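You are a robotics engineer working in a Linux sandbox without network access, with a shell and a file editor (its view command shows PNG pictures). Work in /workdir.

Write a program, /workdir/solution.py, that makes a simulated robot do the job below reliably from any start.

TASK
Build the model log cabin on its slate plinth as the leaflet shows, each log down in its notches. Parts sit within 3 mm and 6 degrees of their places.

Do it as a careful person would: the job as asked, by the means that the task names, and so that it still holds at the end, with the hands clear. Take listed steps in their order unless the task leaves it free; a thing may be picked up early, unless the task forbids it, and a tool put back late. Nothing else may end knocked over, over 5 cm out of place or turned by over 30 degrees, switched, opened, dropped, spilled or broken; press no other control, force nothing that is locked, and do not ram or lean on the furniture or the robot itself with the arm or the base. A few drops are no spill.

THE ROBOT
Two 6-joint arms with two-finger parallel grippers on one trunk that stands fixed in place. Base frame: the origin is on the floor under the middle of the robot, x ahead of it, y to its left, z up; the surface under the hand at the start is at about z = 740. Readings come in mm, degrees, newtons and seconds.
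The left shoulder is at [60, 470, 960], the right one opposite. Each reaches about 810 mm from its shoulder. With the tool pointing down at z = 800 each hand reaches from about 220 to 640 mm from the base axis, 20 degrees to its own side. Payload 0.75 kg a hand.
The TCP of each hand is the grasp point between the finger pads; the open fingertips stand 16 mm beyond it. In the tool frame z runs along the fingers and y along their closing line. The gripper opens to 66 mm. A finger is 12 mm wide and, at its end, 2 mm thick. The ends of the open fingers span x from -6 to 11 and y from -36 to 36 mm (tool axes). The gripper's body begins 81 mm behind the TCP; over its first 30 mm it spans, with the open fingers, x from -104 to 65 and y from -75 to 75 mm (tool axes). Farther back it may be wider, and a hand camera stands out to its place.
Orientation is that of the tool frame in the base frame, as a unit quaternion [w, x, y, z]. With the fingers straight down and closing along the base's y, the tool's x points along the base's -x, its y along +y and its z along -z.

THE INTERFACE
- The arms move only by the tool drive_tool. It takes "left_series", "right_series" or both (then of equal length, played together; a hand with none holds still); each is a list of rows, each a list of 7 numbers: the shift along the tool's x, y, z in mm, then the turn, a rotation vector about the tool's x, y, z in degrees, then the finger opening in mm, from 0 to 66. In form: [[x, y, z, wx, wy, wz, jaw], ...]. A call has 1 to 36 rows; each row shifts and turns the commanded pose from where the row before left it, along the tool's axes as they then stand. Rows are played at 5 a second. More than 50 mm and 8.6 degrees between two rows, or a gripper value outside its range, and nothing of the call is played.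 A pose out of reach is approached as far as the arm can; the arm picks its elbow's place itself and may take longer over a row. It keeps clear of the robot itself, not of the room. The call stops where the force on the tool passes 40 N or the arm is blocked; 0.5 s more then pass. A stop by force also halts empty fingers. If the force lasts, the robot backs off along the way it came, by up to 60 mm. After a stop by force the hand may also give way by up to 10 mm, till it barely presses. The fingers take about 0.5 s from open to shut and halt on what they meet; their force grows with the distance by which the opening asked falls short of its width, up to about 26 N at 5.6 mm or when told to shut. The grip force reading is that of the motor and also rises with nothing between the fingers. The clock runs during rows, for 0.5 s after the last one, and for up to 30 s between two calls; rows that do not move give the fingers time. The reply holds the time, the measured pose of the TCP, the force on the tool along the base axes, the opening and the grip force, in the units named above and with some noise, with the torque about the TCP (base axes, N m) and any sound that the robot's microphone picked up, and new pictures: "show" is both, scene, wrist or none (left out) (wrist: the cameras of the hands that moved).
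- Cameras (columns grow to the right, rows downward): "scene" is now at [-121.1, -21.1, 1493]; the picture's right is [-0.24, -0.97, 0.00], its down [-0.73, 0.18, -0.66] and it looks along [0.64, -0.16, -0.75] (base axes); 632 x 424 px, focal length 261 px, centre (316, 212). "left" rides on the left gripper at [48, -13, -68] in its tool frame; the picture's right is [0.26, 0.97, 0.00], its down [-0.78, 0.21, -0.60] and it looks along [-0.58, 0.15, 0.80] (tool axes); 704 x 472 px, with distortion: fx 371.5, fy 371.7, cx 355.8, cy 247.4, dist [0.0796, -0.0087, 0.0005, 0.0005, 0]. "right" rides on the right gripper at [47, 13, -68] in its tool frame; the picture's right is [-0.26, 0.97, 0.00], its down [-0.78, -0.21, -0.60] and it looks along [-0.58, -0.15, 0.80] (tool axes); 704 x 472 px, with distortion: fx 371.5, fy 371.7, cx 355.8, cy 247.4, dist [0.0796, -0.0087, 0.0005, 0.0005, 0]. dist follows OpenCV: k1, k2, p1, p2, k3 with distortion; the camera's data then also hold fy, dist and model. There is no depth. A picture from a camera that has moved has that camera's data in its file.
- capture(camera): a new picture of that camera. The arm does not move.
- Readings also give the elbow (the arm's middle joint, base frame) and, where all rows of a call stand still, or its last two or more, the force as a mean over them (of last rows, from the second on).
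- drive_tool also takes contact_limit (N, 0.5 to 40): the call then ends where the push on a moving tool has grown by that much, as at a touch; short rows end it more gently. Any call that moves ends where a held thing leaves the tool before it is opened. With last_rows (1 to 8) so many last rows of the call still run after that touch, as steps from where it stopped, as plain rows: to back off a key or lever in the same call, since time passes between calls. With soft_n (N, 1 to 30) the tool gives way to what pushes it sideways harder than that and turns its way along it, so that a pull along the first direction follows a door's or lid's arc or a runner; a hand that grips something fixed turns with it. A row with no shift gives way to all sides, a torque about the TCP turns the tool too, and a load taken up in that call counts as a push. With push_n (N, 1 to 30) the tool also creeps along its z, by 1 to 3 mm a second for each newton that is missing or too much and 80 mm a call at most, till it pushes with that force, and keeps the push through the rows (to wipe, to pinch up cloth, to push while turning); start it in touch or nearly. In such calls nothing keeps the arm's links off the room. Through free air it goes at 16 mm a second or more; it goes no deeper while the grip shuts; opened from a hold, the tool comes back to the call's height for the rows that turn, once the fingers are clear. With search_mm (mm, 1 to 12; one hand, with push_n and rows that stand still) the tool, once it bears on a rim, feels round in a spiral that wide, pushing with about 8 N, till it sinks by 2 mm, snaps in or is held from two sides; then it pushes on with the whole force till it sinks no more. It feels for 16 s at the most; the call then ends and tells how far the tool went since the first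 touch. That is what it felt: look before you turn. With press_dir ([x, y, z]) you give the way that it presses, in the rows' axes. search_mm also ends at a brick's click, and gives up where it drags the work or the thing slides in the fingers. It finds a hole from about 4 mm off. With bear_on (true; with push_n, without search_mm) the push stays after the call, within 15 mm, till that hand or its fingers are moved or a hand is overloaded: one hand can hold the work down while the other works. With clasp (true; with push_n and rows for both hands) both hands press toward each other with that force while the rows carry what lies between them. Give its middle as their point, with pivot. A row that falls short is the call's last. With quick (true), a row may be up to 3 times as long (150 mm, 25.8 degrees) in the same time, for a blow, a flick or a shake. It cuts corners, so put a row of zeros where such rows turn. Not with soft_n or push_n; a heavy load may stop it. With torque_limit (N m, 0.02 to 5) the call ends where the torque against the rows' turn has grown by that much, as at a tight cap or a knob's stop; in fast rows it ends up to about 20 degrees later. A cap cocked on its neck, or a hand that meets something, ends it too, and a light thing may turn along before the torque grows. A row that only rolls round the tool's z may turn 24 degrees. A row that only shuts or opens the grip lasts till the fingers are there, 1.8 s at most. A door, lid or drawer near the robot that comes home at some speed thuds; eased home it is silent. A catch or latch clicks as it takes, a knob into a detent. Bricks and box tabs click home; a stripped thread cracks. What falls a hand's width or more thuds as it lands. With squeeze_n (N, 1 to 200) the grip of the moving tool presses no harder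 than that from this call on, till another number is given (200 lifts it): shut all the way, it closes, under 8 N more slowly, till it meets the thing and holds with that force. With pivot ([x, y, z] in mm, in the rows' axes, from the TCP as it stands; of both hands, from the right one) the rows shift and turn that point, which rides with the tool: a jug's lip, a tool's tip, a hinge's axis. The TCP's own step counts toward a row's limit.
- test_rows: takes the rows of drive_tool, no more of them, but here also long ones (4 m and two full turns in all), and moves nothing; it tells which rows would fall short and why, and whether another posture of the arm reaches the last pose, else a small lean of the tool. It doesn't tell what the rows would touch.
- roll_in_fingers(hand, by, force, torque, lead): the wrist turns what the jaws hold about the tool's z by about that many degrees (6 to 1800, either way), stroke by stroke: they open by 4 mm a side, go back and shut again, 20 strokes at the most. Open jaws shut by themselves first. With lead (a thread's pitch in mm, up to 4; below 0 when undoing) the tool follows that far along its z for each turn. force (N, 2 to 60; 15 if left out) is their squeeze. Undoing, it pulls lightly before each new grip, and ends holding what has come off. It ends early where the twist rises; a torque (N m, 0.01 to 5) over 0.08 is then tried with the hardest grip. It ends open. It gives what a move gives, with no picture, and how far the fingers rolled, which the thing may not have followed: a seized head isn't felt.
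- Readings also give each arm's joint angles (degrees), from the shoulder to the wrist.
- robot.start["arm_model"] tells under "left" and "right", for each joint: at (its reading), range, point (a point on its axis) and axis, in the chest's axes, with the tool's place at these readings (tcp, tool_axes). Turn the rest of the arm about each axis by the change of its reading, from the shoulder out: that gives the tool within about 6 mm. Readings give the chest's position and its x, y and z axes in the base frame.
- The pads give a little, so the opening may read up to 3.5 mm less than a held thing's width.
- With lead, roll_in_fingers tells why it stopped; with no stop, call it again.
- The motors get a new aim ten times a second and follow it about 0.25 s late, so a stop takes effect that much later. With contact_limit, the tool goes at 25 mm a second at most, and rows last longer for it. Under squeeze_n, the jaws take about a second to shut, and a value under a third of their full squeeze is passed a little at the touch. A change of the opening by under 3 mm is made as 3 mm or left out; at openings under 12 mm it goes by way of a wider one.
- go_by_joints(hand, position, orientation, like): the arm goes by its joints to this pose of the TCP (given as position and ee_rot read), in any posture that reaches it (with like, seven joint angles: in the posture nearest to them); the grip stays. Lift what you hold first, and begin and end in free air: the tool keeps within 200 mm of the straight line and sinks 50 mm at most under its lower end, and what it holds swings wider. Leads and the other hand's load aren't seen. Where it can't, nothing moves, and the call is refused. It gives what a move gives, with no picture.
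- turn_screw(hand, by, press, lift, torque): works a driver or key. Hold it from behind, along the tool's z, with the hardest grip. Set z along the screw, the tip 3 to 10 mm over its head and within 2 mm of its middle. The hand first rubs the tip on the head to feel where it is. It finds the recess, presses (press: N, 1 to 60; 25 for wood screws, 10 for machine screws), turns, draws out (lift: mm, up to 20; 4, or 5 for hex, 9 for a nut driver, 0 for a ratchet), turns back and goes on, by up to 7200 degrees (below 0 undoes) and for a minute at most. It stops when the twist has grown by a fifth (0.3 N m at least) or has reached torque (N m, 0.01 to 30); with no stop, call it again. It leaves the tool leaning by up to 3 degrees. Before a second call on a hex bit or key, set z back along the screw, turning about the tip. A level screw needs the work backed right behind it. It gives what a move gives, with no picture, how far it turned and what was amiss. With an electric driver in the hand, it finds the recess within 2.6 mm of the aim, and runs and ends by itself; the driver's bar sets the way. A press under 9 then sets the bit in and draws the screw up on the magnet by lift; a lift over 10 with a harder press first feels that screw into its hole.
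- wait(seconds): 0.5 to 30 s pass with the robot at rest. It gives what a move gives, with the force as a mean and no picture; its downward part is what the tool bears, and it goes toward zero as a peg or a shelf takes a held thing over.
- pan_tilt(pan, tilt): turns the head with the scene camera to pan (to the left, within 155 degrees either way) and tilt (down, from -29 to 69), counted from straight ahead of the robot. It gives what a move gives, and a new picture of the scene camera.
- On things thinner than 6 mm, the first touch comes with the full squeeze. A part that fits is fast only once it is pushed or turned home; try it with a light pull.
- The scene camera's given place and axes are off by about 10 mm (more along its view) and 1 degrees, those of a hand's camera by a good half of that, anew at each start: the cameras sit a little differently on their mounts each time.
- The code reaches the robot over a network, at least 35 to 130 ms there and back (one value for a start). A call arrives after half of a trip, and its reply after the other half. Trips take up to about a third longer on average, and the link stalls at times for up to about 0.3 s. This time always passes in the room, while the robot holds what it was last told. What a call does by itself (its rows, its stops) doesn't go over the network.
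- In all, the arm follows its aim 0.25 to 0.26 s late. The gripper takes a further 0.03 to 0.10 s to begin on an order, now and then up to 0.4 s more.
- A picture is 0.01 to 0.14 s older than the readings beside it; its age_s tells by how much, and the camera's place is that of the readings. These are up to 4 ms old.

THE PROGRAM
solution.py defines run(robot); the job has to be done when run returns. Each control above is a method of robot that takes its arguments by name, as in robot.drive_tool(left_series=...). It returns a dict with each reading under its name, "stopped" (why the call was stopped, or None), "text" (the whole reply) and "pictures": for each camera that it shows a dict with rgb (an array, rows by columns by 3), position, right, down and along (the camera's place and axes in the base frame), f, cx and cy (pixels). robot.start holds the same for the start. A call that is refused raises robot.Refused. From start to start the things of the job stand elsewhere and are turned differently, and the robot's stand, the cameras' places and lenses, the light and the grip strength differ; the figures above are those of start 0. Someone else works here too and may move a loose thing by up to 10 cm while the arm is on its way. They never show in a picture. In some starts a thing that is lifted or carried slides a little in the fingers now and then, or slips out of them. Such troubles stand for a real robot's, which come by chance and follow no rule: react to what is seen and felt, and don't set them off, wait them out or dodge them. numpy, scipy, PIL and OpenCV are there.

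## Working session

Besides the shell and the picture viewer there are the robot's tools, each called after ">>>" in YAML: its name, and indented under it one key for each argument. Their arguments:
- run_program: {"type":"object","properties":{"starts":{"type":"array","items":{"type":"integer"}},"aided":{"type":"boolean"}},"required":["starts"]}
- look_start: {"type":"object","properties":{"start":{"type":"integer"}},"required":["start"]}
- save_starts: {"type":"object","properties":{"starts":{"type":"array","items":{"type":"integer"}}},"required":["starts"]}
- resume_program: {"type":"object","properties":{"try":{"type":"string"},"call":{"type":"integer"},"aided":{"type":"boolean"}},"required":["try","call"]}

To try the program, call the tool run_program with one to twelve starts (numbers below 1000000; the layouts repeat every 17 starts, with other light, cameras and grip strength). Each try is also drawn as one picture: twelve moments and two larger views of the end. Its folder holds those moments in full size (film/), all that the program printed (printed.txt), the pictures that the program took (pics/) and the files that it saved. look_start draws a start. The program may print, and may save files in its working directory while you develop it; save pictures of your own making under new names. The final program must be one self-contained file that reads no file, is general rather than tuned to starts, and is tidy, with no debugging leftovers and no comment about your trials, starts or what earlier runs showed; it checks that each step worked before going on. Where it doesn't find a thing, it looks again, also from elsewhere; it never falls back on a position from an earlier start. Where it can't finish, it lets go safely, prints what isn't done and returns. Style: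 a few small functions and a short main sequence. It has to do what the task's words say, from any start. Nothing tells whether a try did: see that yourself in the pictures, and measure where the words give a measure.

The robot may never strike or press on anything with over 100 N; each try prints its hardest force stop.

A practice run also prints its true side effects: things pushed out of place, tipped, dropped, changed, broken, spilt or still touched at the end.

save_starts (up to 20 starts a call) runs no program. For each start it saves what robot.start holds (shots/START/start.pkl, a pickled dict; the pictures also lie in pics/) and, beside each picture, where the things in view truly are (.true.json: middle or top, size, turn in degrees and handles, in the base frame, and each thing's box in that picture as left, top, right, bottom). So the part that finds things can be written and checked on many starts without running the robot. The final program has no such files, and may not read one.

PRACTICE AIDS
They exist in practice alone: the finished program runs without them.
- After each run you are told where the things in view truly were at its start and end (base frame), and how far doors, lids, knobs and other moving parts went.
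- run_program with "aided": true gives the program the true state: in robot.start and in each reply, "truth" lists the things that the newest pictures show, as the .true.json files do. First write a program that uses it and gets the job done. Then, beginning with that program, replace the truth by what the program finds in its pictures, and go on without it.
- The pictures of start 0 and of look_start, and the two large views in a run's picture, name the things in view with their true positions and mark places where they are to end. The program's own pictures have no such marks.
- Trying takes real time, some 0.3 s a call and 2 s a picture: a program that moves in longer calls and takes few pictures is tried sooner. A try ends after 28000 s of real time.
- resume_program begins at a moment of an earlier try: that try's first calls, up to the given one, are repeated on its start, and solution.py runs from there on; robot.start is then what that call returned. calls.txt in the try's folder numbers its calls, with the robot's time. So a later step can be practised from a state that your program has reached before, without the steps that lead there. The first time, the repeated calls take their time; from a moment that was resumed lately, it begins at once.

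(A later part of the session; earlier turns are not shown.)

```bash
cd /workdir; python - <<'E'
import glob,os,cv2,numpy as np
rows=[]
for d in (glob.glob('runs/*_start230')[0],sorted(glob.glob('runs/*_start213'))[-1]):
    P=sorted(glob.glob(d+'/pics/*.png'),key=lambda f:int(os.path.basename(f).split('_')[0]))
    print(d,len(P),[os.path.basename(p) for p in P[-14:]])
    if len(P)<14: continue
    ims=[]
    for f in P[-12:-4]:
        i=cv2.resize(cv2.imread(f),(470,315),interpolation=cv2.INTER_AREA);cv2.putText(i,d[-3:]+' '+os.path.basename(f),(4,20),0,.6,(0,0,255),2);ims.append(i)
    rows+= [np.hstack(ims[:4]),np.hstack(ims[4:])]
cv2.imwrite('/tmp/pole.png',np.vstack(rows))
E
tail -n 70 runs/050_start230/calls.txt | cut -c1-150; tail -n 90 solution.py
```

```text
runs/050_start230 392 ['2575_left.png', '2576_right.png', '2596_right.png', '2599_right.png', '2602_right.png', '2609_right.png', '2613_right.png', '2616_right.png', '2619_right.png', '2622_right.png', '2625_right.png', '2628_right.png', '2631_right.png', '2634_right.png']
runs/044_start213 203 ['1586_left.png', '1587_right.png', '1600_right.png', '1602_right.png', '1604_right.png', '1609_right.png', '1612_right.png', '1614_right.png', '1616_right.png', '1618_right.png', '1620_right.png', '1622_right.png', '1624_right.png', '1626_right.png']
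2501 3207.6 s drive_tool
2502 3207.7 s capture
2503 3207.8 s capture
2504 3209.6 s drive_tool
2505 3210.4 s drive_tool
2506 3211.2 s drive_tool
2507 3212.0 s drive_tool
2508 3212.8 s drive_tool
2509 3214.8 s drive_tool
2510 3215.6 s drive_tool
2511 3216.4 s drive_tool
2512 3217.2 s drive_tool
2513 3218.1 s drive_tool
2514 3218.8 s drive_tool
2515 3219.7 s drive_tool
2516 3220.5 s drive_tool
2517 3221.9 s drive_tool
2518 3223.1 s drive_tool
2519 3223.3 s test_rows
2520 3226.9 s drive_tool
2521 3227.0 s test_rows
2522 3229.4 s drive_tool
2523 3229.5 s capture
2524 3229.6 s test_rows
2525 3233.4 s drive_tool
2526 3233.5 s capture
2527 3233.7 s test_rows
2528 3237.7 s drive_tool
2529 3237.8 s capture
2530 3238.7 s test_rows
2531 3244.1 s drive_tool
2532 3244.9 s go_by_joints
2533 3245.7 s go_by_joints
2534 3245.8 s test_rows
2535 3248.5 s drive_tool
2536 3248.6 s capture
2537 3248.8 s test_rows
2538 3252.6 s drive_tool
2539 3252.7 s capture
2540 3252.8 s test_rows
2541 3256.8 s drive_tool
2542 3256.9 s capture
2543 3257.9 s test_rows
2544 3263.5 s drive_tool
2545 3263.6 s capture
2546 3263.8 s test_rows
2547 3267.4 s drive_tool
2548 3267.5 s capture
2549 3267.7 s test_rows
2550 3271.9 s drive_tool
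2551 3272.0 s capture
2552 3273.0 s test_rows
2553 3279.6 s drive_tool
2554 3279.7 s capture
2555 3279.8 s test_rows
2556 3284.2 s drive_tool
2557 3284.4 s capture
2558 3284.6 s test_rows
2559 3289.4 s drive_tool
2560 3289.5 s capture
2561 3291.5 s drive_tool
2562 3292.3 s go_by_joints
2563 3292.4 s test_rows
2564 3298.6 s drive_tool
2565 3299.6 s drive_tool
2566 3300.4 s go_by_joints
2567 3300.5 s test_rows
2568 3301.9 s drive_tool
2569 3302.1 s test_rows
2570 3304.5 s drive_tool
def fetch(bench, kind, seat):
    """Picks up a part of this kind for the seat; returns the arm that holds it."""
    parts = clear_site(bench, [kind]) or [t for t in bench.loose if t.kind is kind]
    if not parts:
        raise Failed(f'no {kind.name} is to be seen')
    return pick(bench, parts, seat)


def stand_back(bench):
    """Brings both arms home from wherever they stopped, the empty hands first."""
    for arm in sorted(bench.arms, key=lambda arm: bool(arm.load)):
        with suppress(Failed, bench.robot.Refused):
            arm.set_jaw(0 if arm.load else arm.gap + 8)
        if not arm.at_home and bench.leeway(arm, arm.q).min() < 14:
            ways = np.array([Z, Z if arm.load else -arm.pose[:3, 2]])
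            leeway = bench.leeway(arm, arm.solve(pose(ways[:, None] * np.arange(5, 50, 10)[:, None]) @ arm.pose))
            with suppress(Failed, bench.robot.Refused):
                withdraw(arm, ways[np.minimum(leeway, 14).sum((1, 2)).argmax()], 45)
        arm.resync()
        with suppress(Failed, bench.robot.Refused):
            bench.travel(arm, arm.home)


def review(bench):
    """Inspects every part that nothing hides, and works its way down through those that are struck off."""
    count, done = len(bench.built), set()
    while steps := set(bench.built).difference(done, *(STEPS[s].hides for s in bench.built)):
        clear_site(bench, set(PARTS) - {ROOF})
        done |= inspect(bench, max(steps))
    if len(bench.built) < count:
        raise Failed('a part has come out of place')


def recover(bench):
    """Gets back to a known state. The next part, if it is still held, stays in the hand for two more tries."""
    loaded = [arm for arm in bench.arms if arm.load]
    if not (len(loaded) == 1 and loaded[0].load.kind is STEPS[bench.to_do[0]].kind and bench.setbacks % 3):
        for arm in loaded:
            put_down(bench, arm)
        survey(bench, check_plinth(bench))
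        review(bench)


def assemble(bench):
    """Builds step by step, and starts afresh from what there is after each trouble."""
    while len(bench.troubles) < 20 and bench.setbacks < (3 if missing(bench.things, PARTS) > 0 else 7):
        try:
            if bench.troubles:
                stand_back(bench)
            if not bench.things:
                get_ready(bench)
                survey(bench, take_bearings(bench))
            elif bench.troubles:
                recover(bench)
            while bench.to_do:
                build(bench, bench.to_do[0])
            review(bench)
            return
        except (Failed, ValueError, bench.robot.Refused) as trouble:
            print(f'Trouble: {trouble}')
            bench.troubles.append(len(bench.built))


def stand_aside(bench):
    """Takes each hand well away from the plinth, to its own side."""
    for arm, plinth in itertools.product(bench.arms, bench.all(PLINTH)):
        out = np.sign(arm.shoulder[1]) * Y
        distance = 300 - (arm.pose[:3, 3] - plinth.middle) @ out
        if distance > 0:
            with suppress(Failed, bench.robot.Refused):
                bench.travel(arm, arm.solve(pose(distance * out) @ arm.pose))


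def finish(bench):
    """Lays down what is still held, clears the hands and tells what is left to do."""
    stand_back(bench)
    for arm in 3 * bench.arms:
        if arm.load:
            with suppress(Failed, ValueError, bench.robot.Refused):
                put_down(bench, arm)
            stand_back(bench)
    stand_aside(bench)
    left = [STEPS[step].kind.name for step in bench.to_do]
    print('Not in place: ' + ', '.join(left) if left else 'The cabin is built.')


def run(robot):
    bench = Bench(robot)
    assemble(bench)
    finish(bench)
```

View /tmp/pole.png

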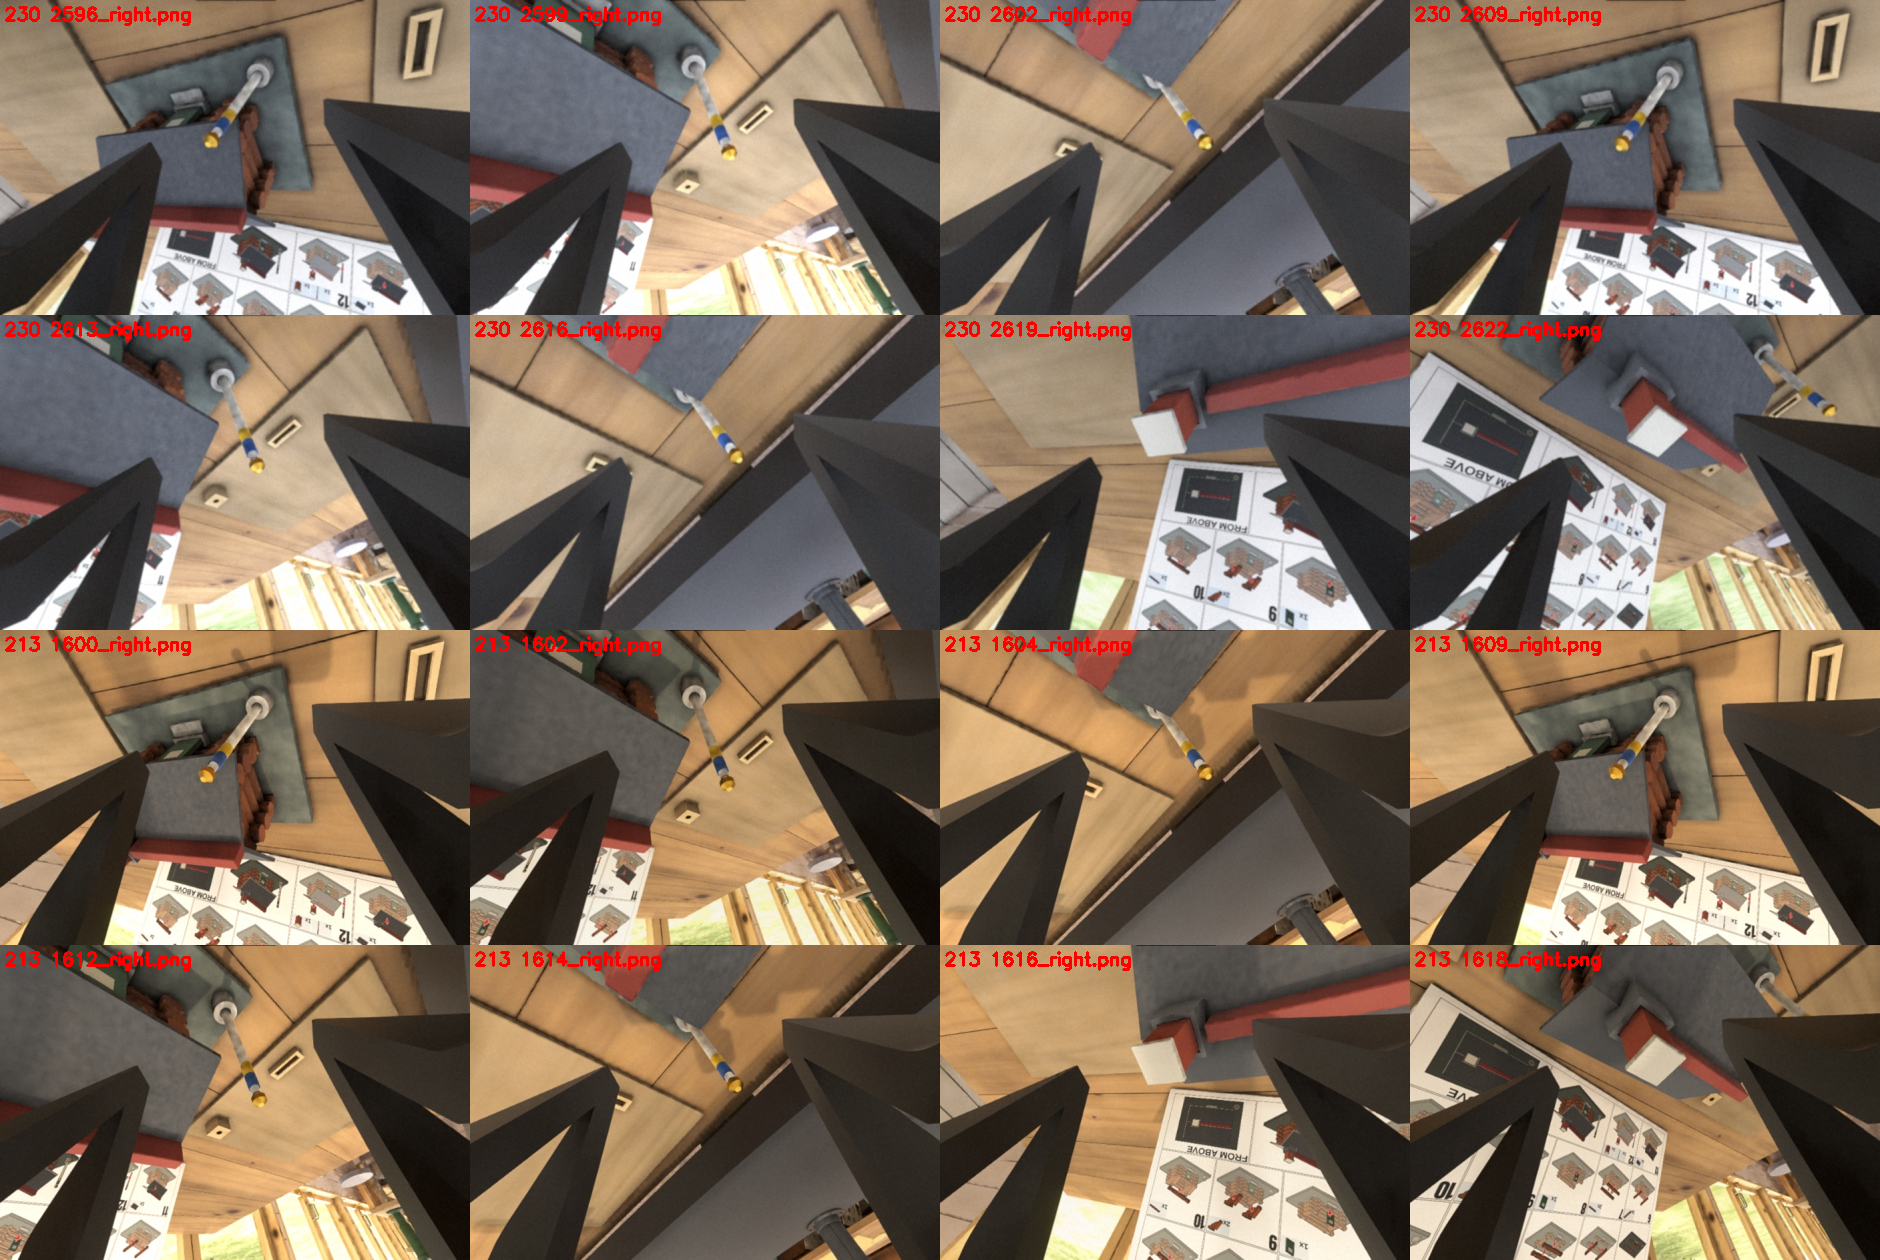

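```bash
cd /workdir; python - <<'E'
import glob,os,cv2,numpy as np
d='runs/050_start230'
P=sorted(glob.glob(d+'/pics/*.png'),key=lambda f:int(os.path.basename(f).split('_')[0]))
Q=P[-168:-12]
print(len(Q),[os.path.basename(p)[:-4] for p in Q])
ims=[]
for f in Q:
    i=cv2.resize(cv2.imread(f),(176,118),interpolation=cv2.INTER_AREA);cv2.putText(i,os.path.basename(f)[:6],(2,12),0,.45,(0,0,255),1);ims.append(i)
cv2.imwrite('/tmp/pole2.png',np.vstack([np.hstack(ims[k:k+12]) for k in range(0,156,12)]))
E
grep -n "def inspect" -A48 solution.py
```

```text
156 ['1887_left', '1888_right', '1906_left', '1911_right', '1914_right', '1925_right', '1928_right', '1931_left', '1935_left', '1945_right', '1948_right', '1951_right', '1954_right', '1958_right', '1961_right', '1966_left', '1969_left', '1972_left', '1975_left', '1978_left', '1983_right', '1986_right', '1989_right', '1992_right', '1995_right', '1998_right', '2001_right', '2004_right', '2007_right', '2010_right', '2014_right', '2019_left', '2022_left', '2025_right', '2028_right', '2031_right', '2034_right', '2037_right', '2040_right', '2045_right', '2056_right', '2059_right', '2062_left', '2066_left', '2075_right', '2078_right', '2081_right', '2084_right', '2088_right', '2092_right', '2097_left', '2100_left', '2103_left', '2106_left', '2109_left', '2114_right', '2117_right', '2120_right', '2123_right', '2126_right', '2129_right', '2132_right', '2135_right', '2138_right', '2141_right', '2144_right', '2149_left', '2152_left', '2155_right', '2158_right', '2161_right', '2164_right', '2167_right', '2171_right', '2176_right', '2203_left', '2204_right', '2232_left', '2233_right', '2251_right', '2254_right', '2257_right', '2268_right', '2271_right', '2274_left', '2278_left', '2287_right', '2291_right', '2294_right', '2297_right', '2301_right',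 '2304_right', '2309_left', '2312_left', '2315_left', '2318_left', '2321_left', '2326_right', '2329_right', '2332_right', '2335_right', '2338_right', '2341_right', '2344_right', '2347_right', '2350_right', '2353_right', '2356_right', '2361_left', '2364_left', '2367_right', '2370_right', '2373_right', '2376_right', '2380_right', '2383_right', '2388_right', '2399_right', '2402_right', '2405_left', '2409_left', '2418_right', '2421_right', '2424_right', '2427_right', '2431_right', '2434_right', '2439_left', '2442_left', '2445_left', '2448_left', '2451_left', '2456_right', '2459_right', '2462_right', '2465_right', '2468_right', '2471_right', '2474_right', '2478_right', '2481_right', '2484_right', '2487_right', '2492_left', '2495_left', '2498_right', '2501_right', '2504_right', '2507_right', '2510_right', '2513_right', '2518_right', '2546_left', '2547_right', '2575_left', '2576_right']
1513:def inspect(bench, step):
1514-    """Looks at a built part, and at its fellow in the course, from three sides, and strikes off what is out of place.
1515-    Returns the steps that it has looked at."""
1516-    steps = [s for s in bench.built if STEPS[s].kind is STEPS[step].kind and STEPS[s].bearers == STEPS[step].bearers]
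1517-    middle, size = np.mean([bench.built[s].middle for s in steps], 0), STEPS[step].kind.size
1518-    views = [view for bearing in ((-150, -90, -30) if STEPS[step].kind is DOOR else (-150, -30, 90))
1519-             for view in bench.look(middle, 130 + .6 * size, bench.plinth.T[:3, :3] @ side(bearing, 35))]
1520-    unknowns = ({part: doubt([.7, .7, .2, .15, .15, .5]) for part in bench.built.values()}
1521-                | {bench.built[s]: doubt(3 * FREE) for s in steps} | {bench.plinth: doubt([.3, .3, .3, .12, .12, .1])}
1522-                | {view: doubt([1, 1, 1, .3, .3, .3, .2]) for view in views})
1523-    shares = fit(views, bench.things, unknowns, [(6, 4), (3, 2), (1.2,)], bench.cabin)
1524-    if shares[bench.plinth] < SEEN:
1525-        raise Failed('the plinth is not where it was')
1526-    for s in steps:
1527-        part, ideal, limit = bench.built[s], Thing(STEPS[s].kind, bench.seat(s)), TOLERANCE if s in bench.redone else NEAT
1528-        if shares[part] < SEEN - .15 or norm(part.middle - ideal.middle) > limit or rise(part.kind, part.T, ideal.T) > 2.8:
1529-            bench.strike_off(s)
1530-            bench.redone.add(s)
1531-    return set(steps)
1532-
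1533-
1534-def build(bench, step):
1535-    """Fetches the step's part, unless a hand holds it already, and sets it in its place. It goes through the other
1536-    hand where that gives a better grip, or where this grip has failed."""
1537-    kind, seat = STEPS[step].kind, bench.seat(step)
1538-    holder = next((arm for arm in bench.arms if arm.load), None)
1539-    arm, distrust = (holder, 7 * bench.setbacks) if holder else (fetch(bench, kind, seat), 0)
1540-    part = arm.load
1541-    direct, onward = prospects(bench, part, seat)
1542-    for _ in range(3):
1543-        cost = seating(bench, arm, part, seat @ kind.alike @ inv(arm.hold), kind.widths[arm.grip]).min()
1544-        if cost + distrust <= onward[arm][arm.grip]:
1545-            break
1546-        taker = bench.other(arm)
1547-        arm, distrust = hand_over(bench, arm, np.minimum(direct[taker], onward[taker])), 0
1548-    place(bench, arm, step)
1549-    bench.built[step] = part
1550-    if inspect(bench, step) - set(bench.built):
1551-        raise Failed(f'a {kind.name} is out of place')
1552-    bench.go_home()
1553-
1554-
1555-def clear_site(bench, spared):
1556-    """Takes away what has strayed onto the cabin, but for a last part of a spared kind; returns what is left."""
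1557-    strays = sorted((t for t in bench.loose if norm((t.middle - bench.plinth.T[:3, 3])[:2]) < 90), key=lambda t: t.middle[2])
1558-    while len(strays) > 1 or strays and strays[0].kind not in spared:
1559-        part = strays.pop()
1560-        put_down(bench, pick(bench, [part], raised(part.T, TABLE + 160 - part.middle[2])))
1561-    return strays
```

View /tmp/pole2.png

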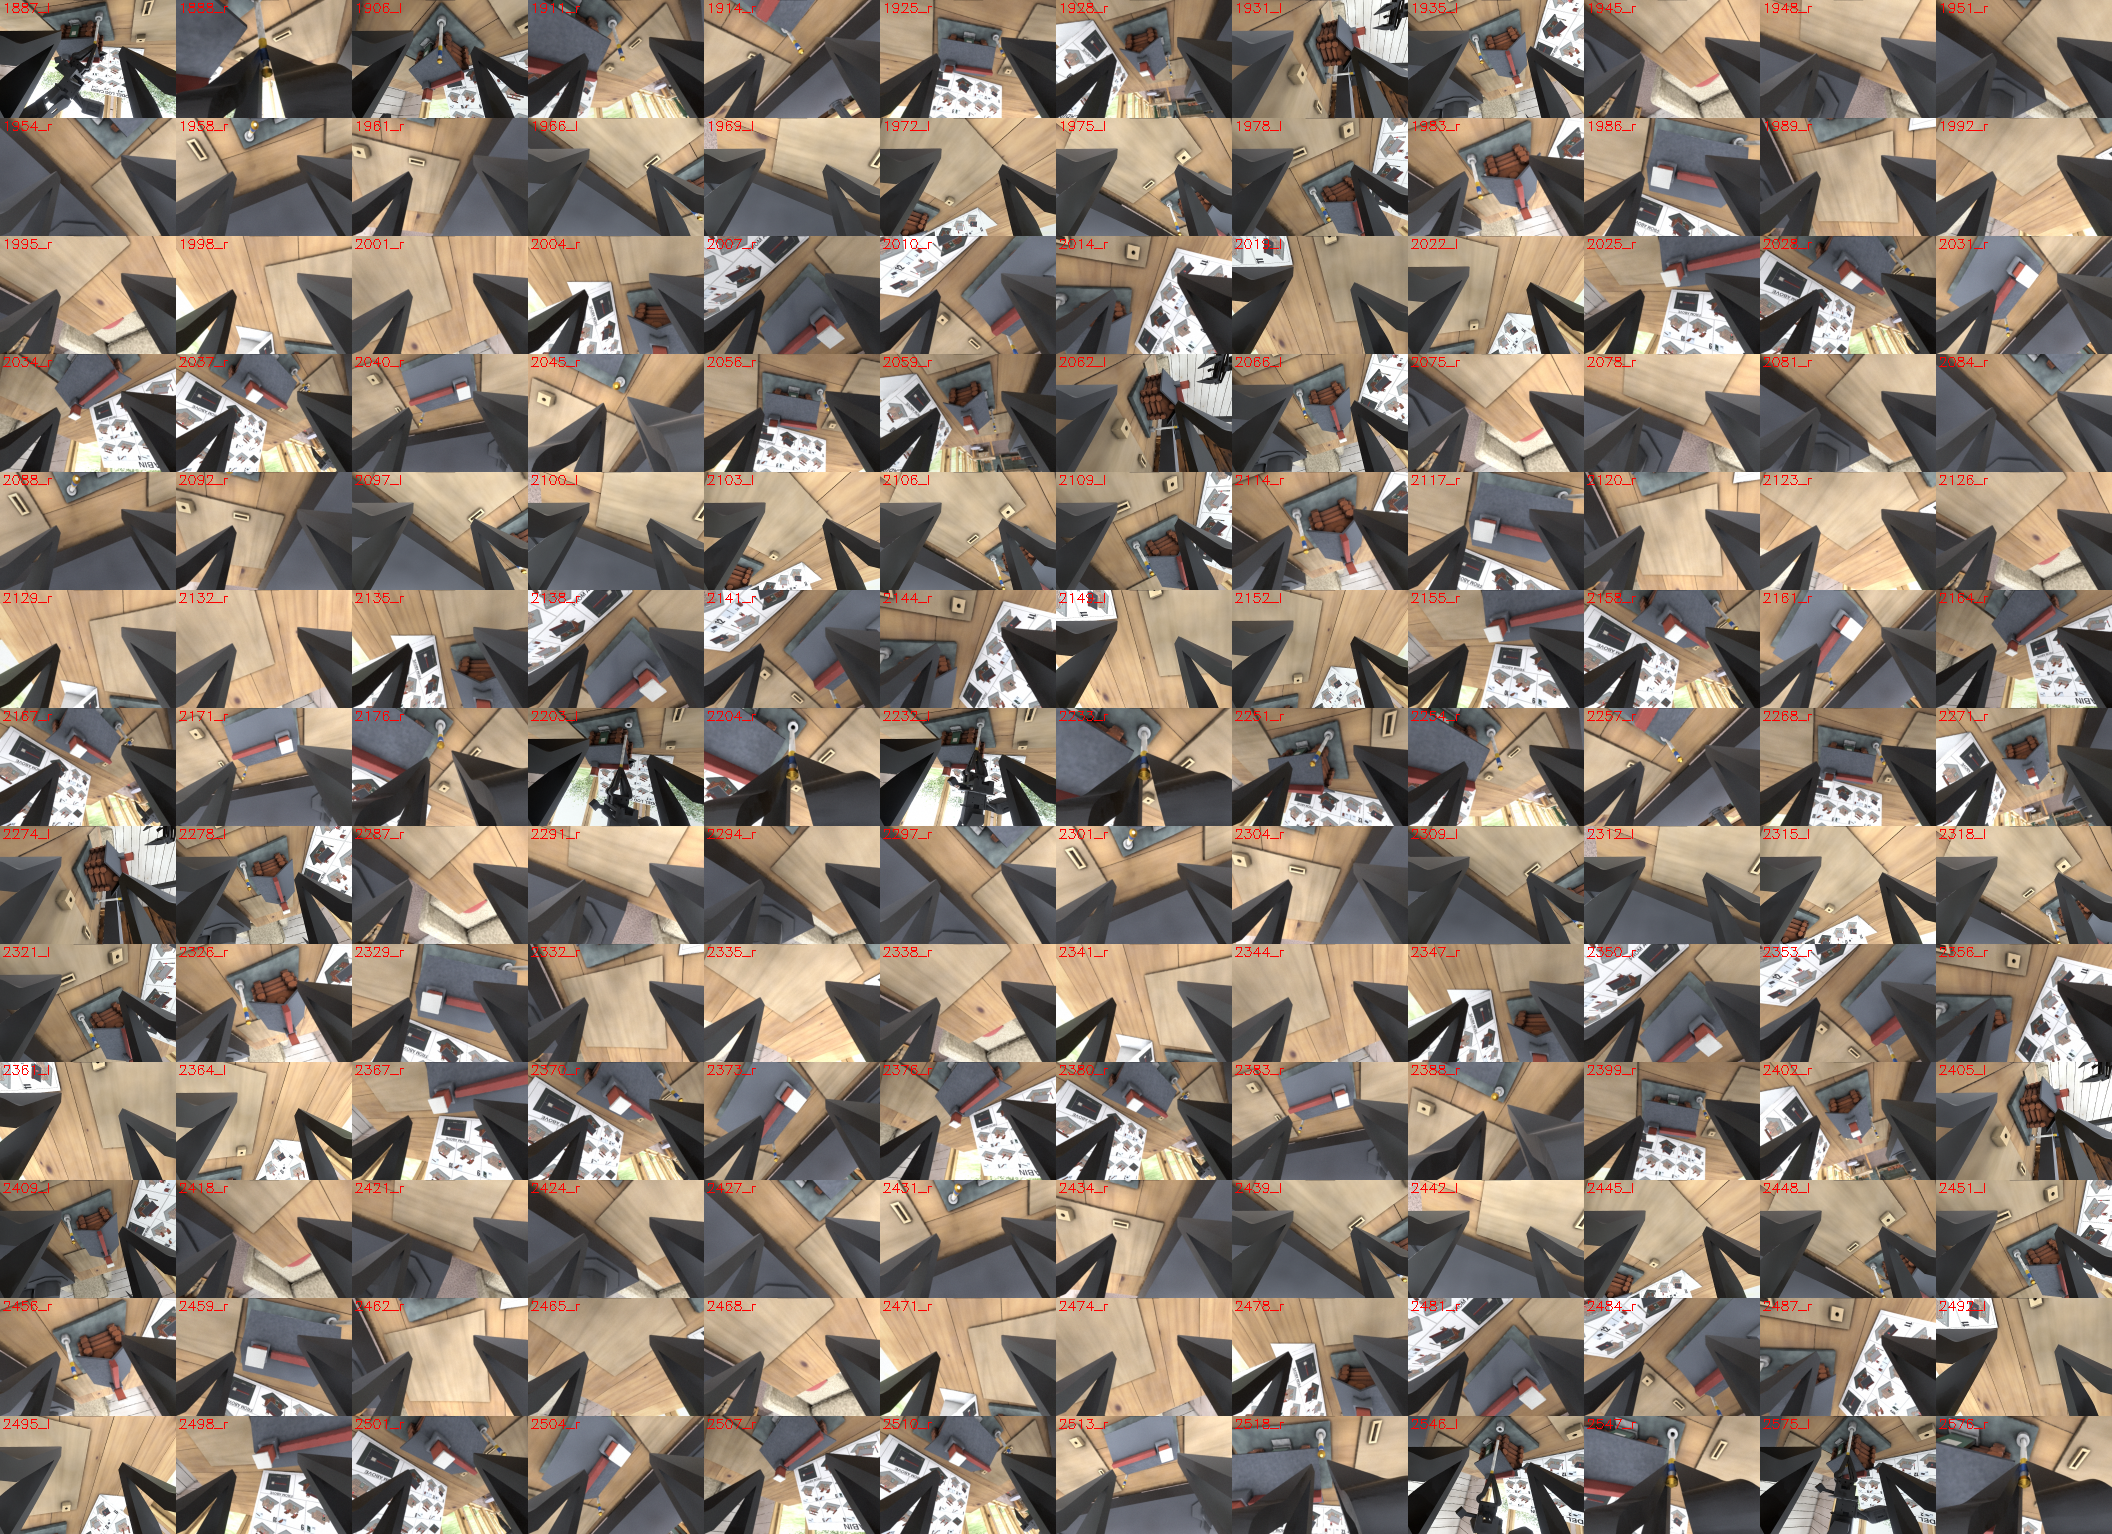

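```bash
cd /workdir; python - <<'E'
import cv2,numpy as np
d='runs/050_start230/pics/'
R=[['1906_left','1911_right','1914_right'],['2251_right','2254_right','2257_right'],['2596_right','2599_right','2602_right']]
rows=[]
for r in R:
    ims=[]
    for n in r:
        i=cv2.resize(cv2.imread(d+n+'.png')[30:290,220:500],None,fx=1.7,fy=1.7,interpolation=cv2.INTER_CUBIC);cv2.putText(i,n,(4,20),0,.7,(0,0,255),2);ims.append(i)
    rows.append(np.hstack(ims))
cv2.imwrite('/tmp/pole3.png',np.vstack(rows))
E
md5sum solution.py
```

```text
cf30191e617b6755687e3f6432e8b9d5  solution.py
```

View /tmp/pole3.png

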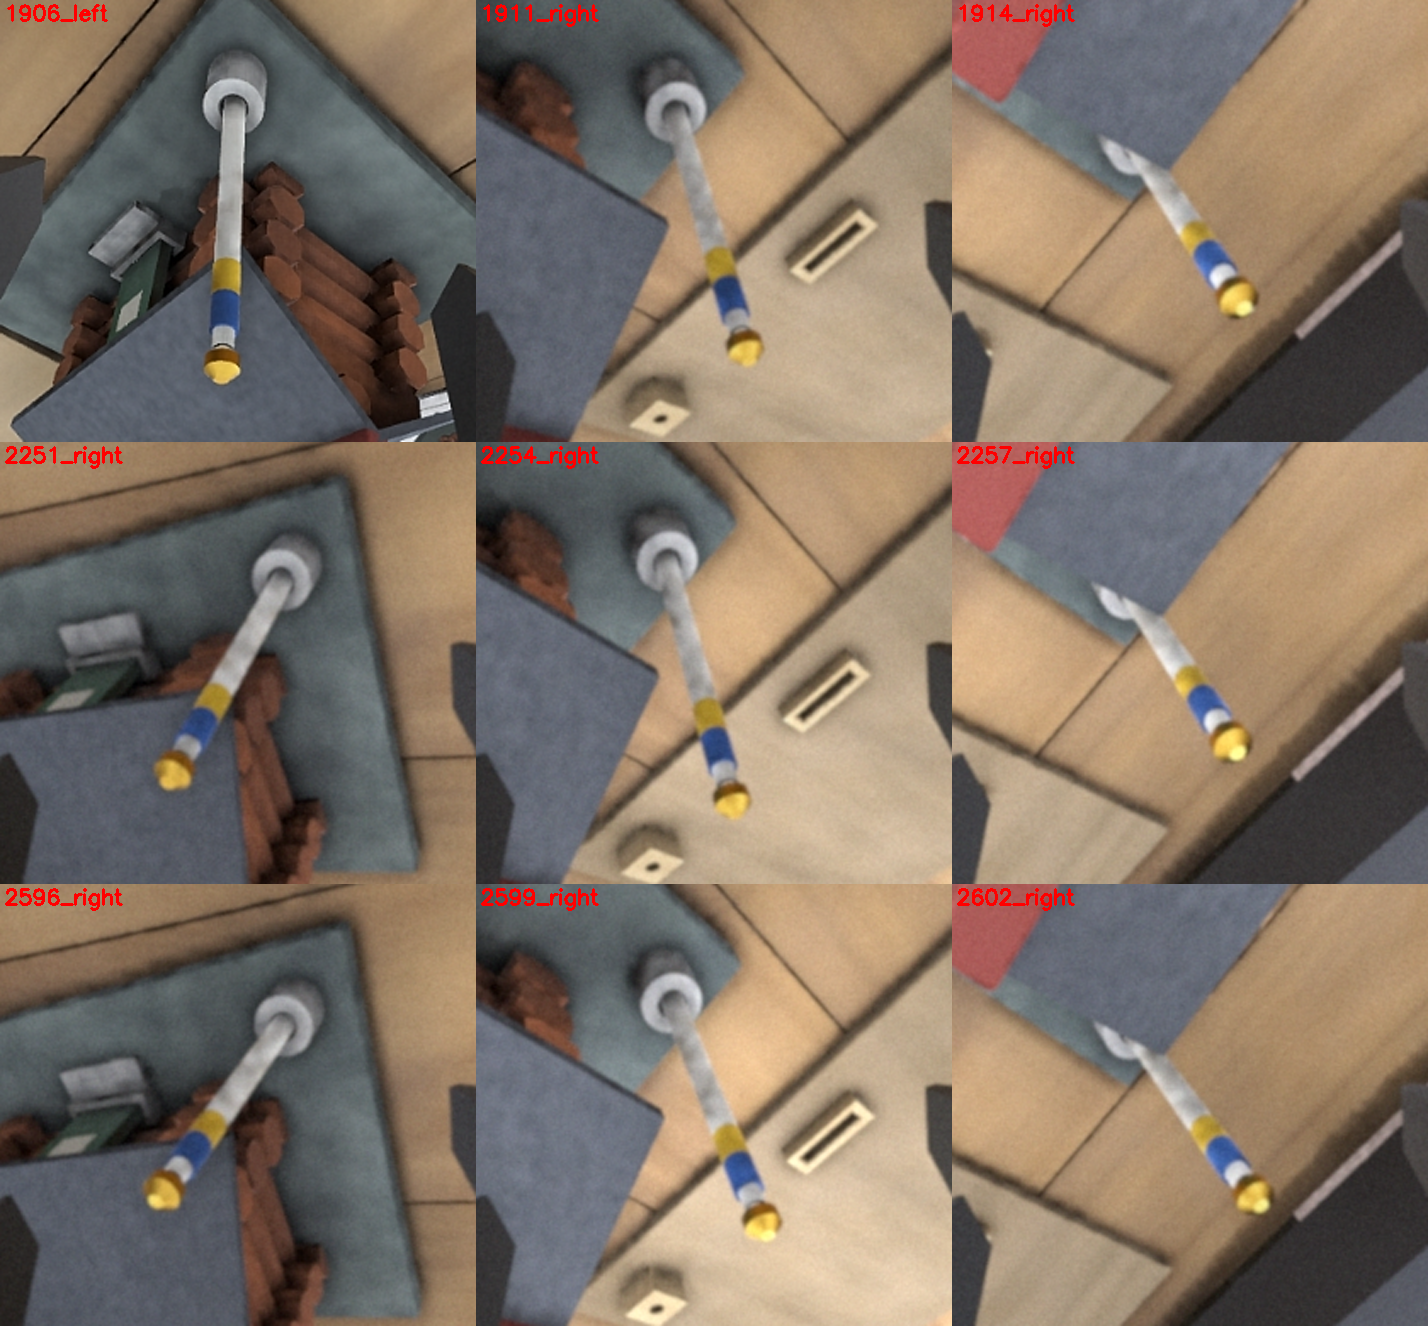

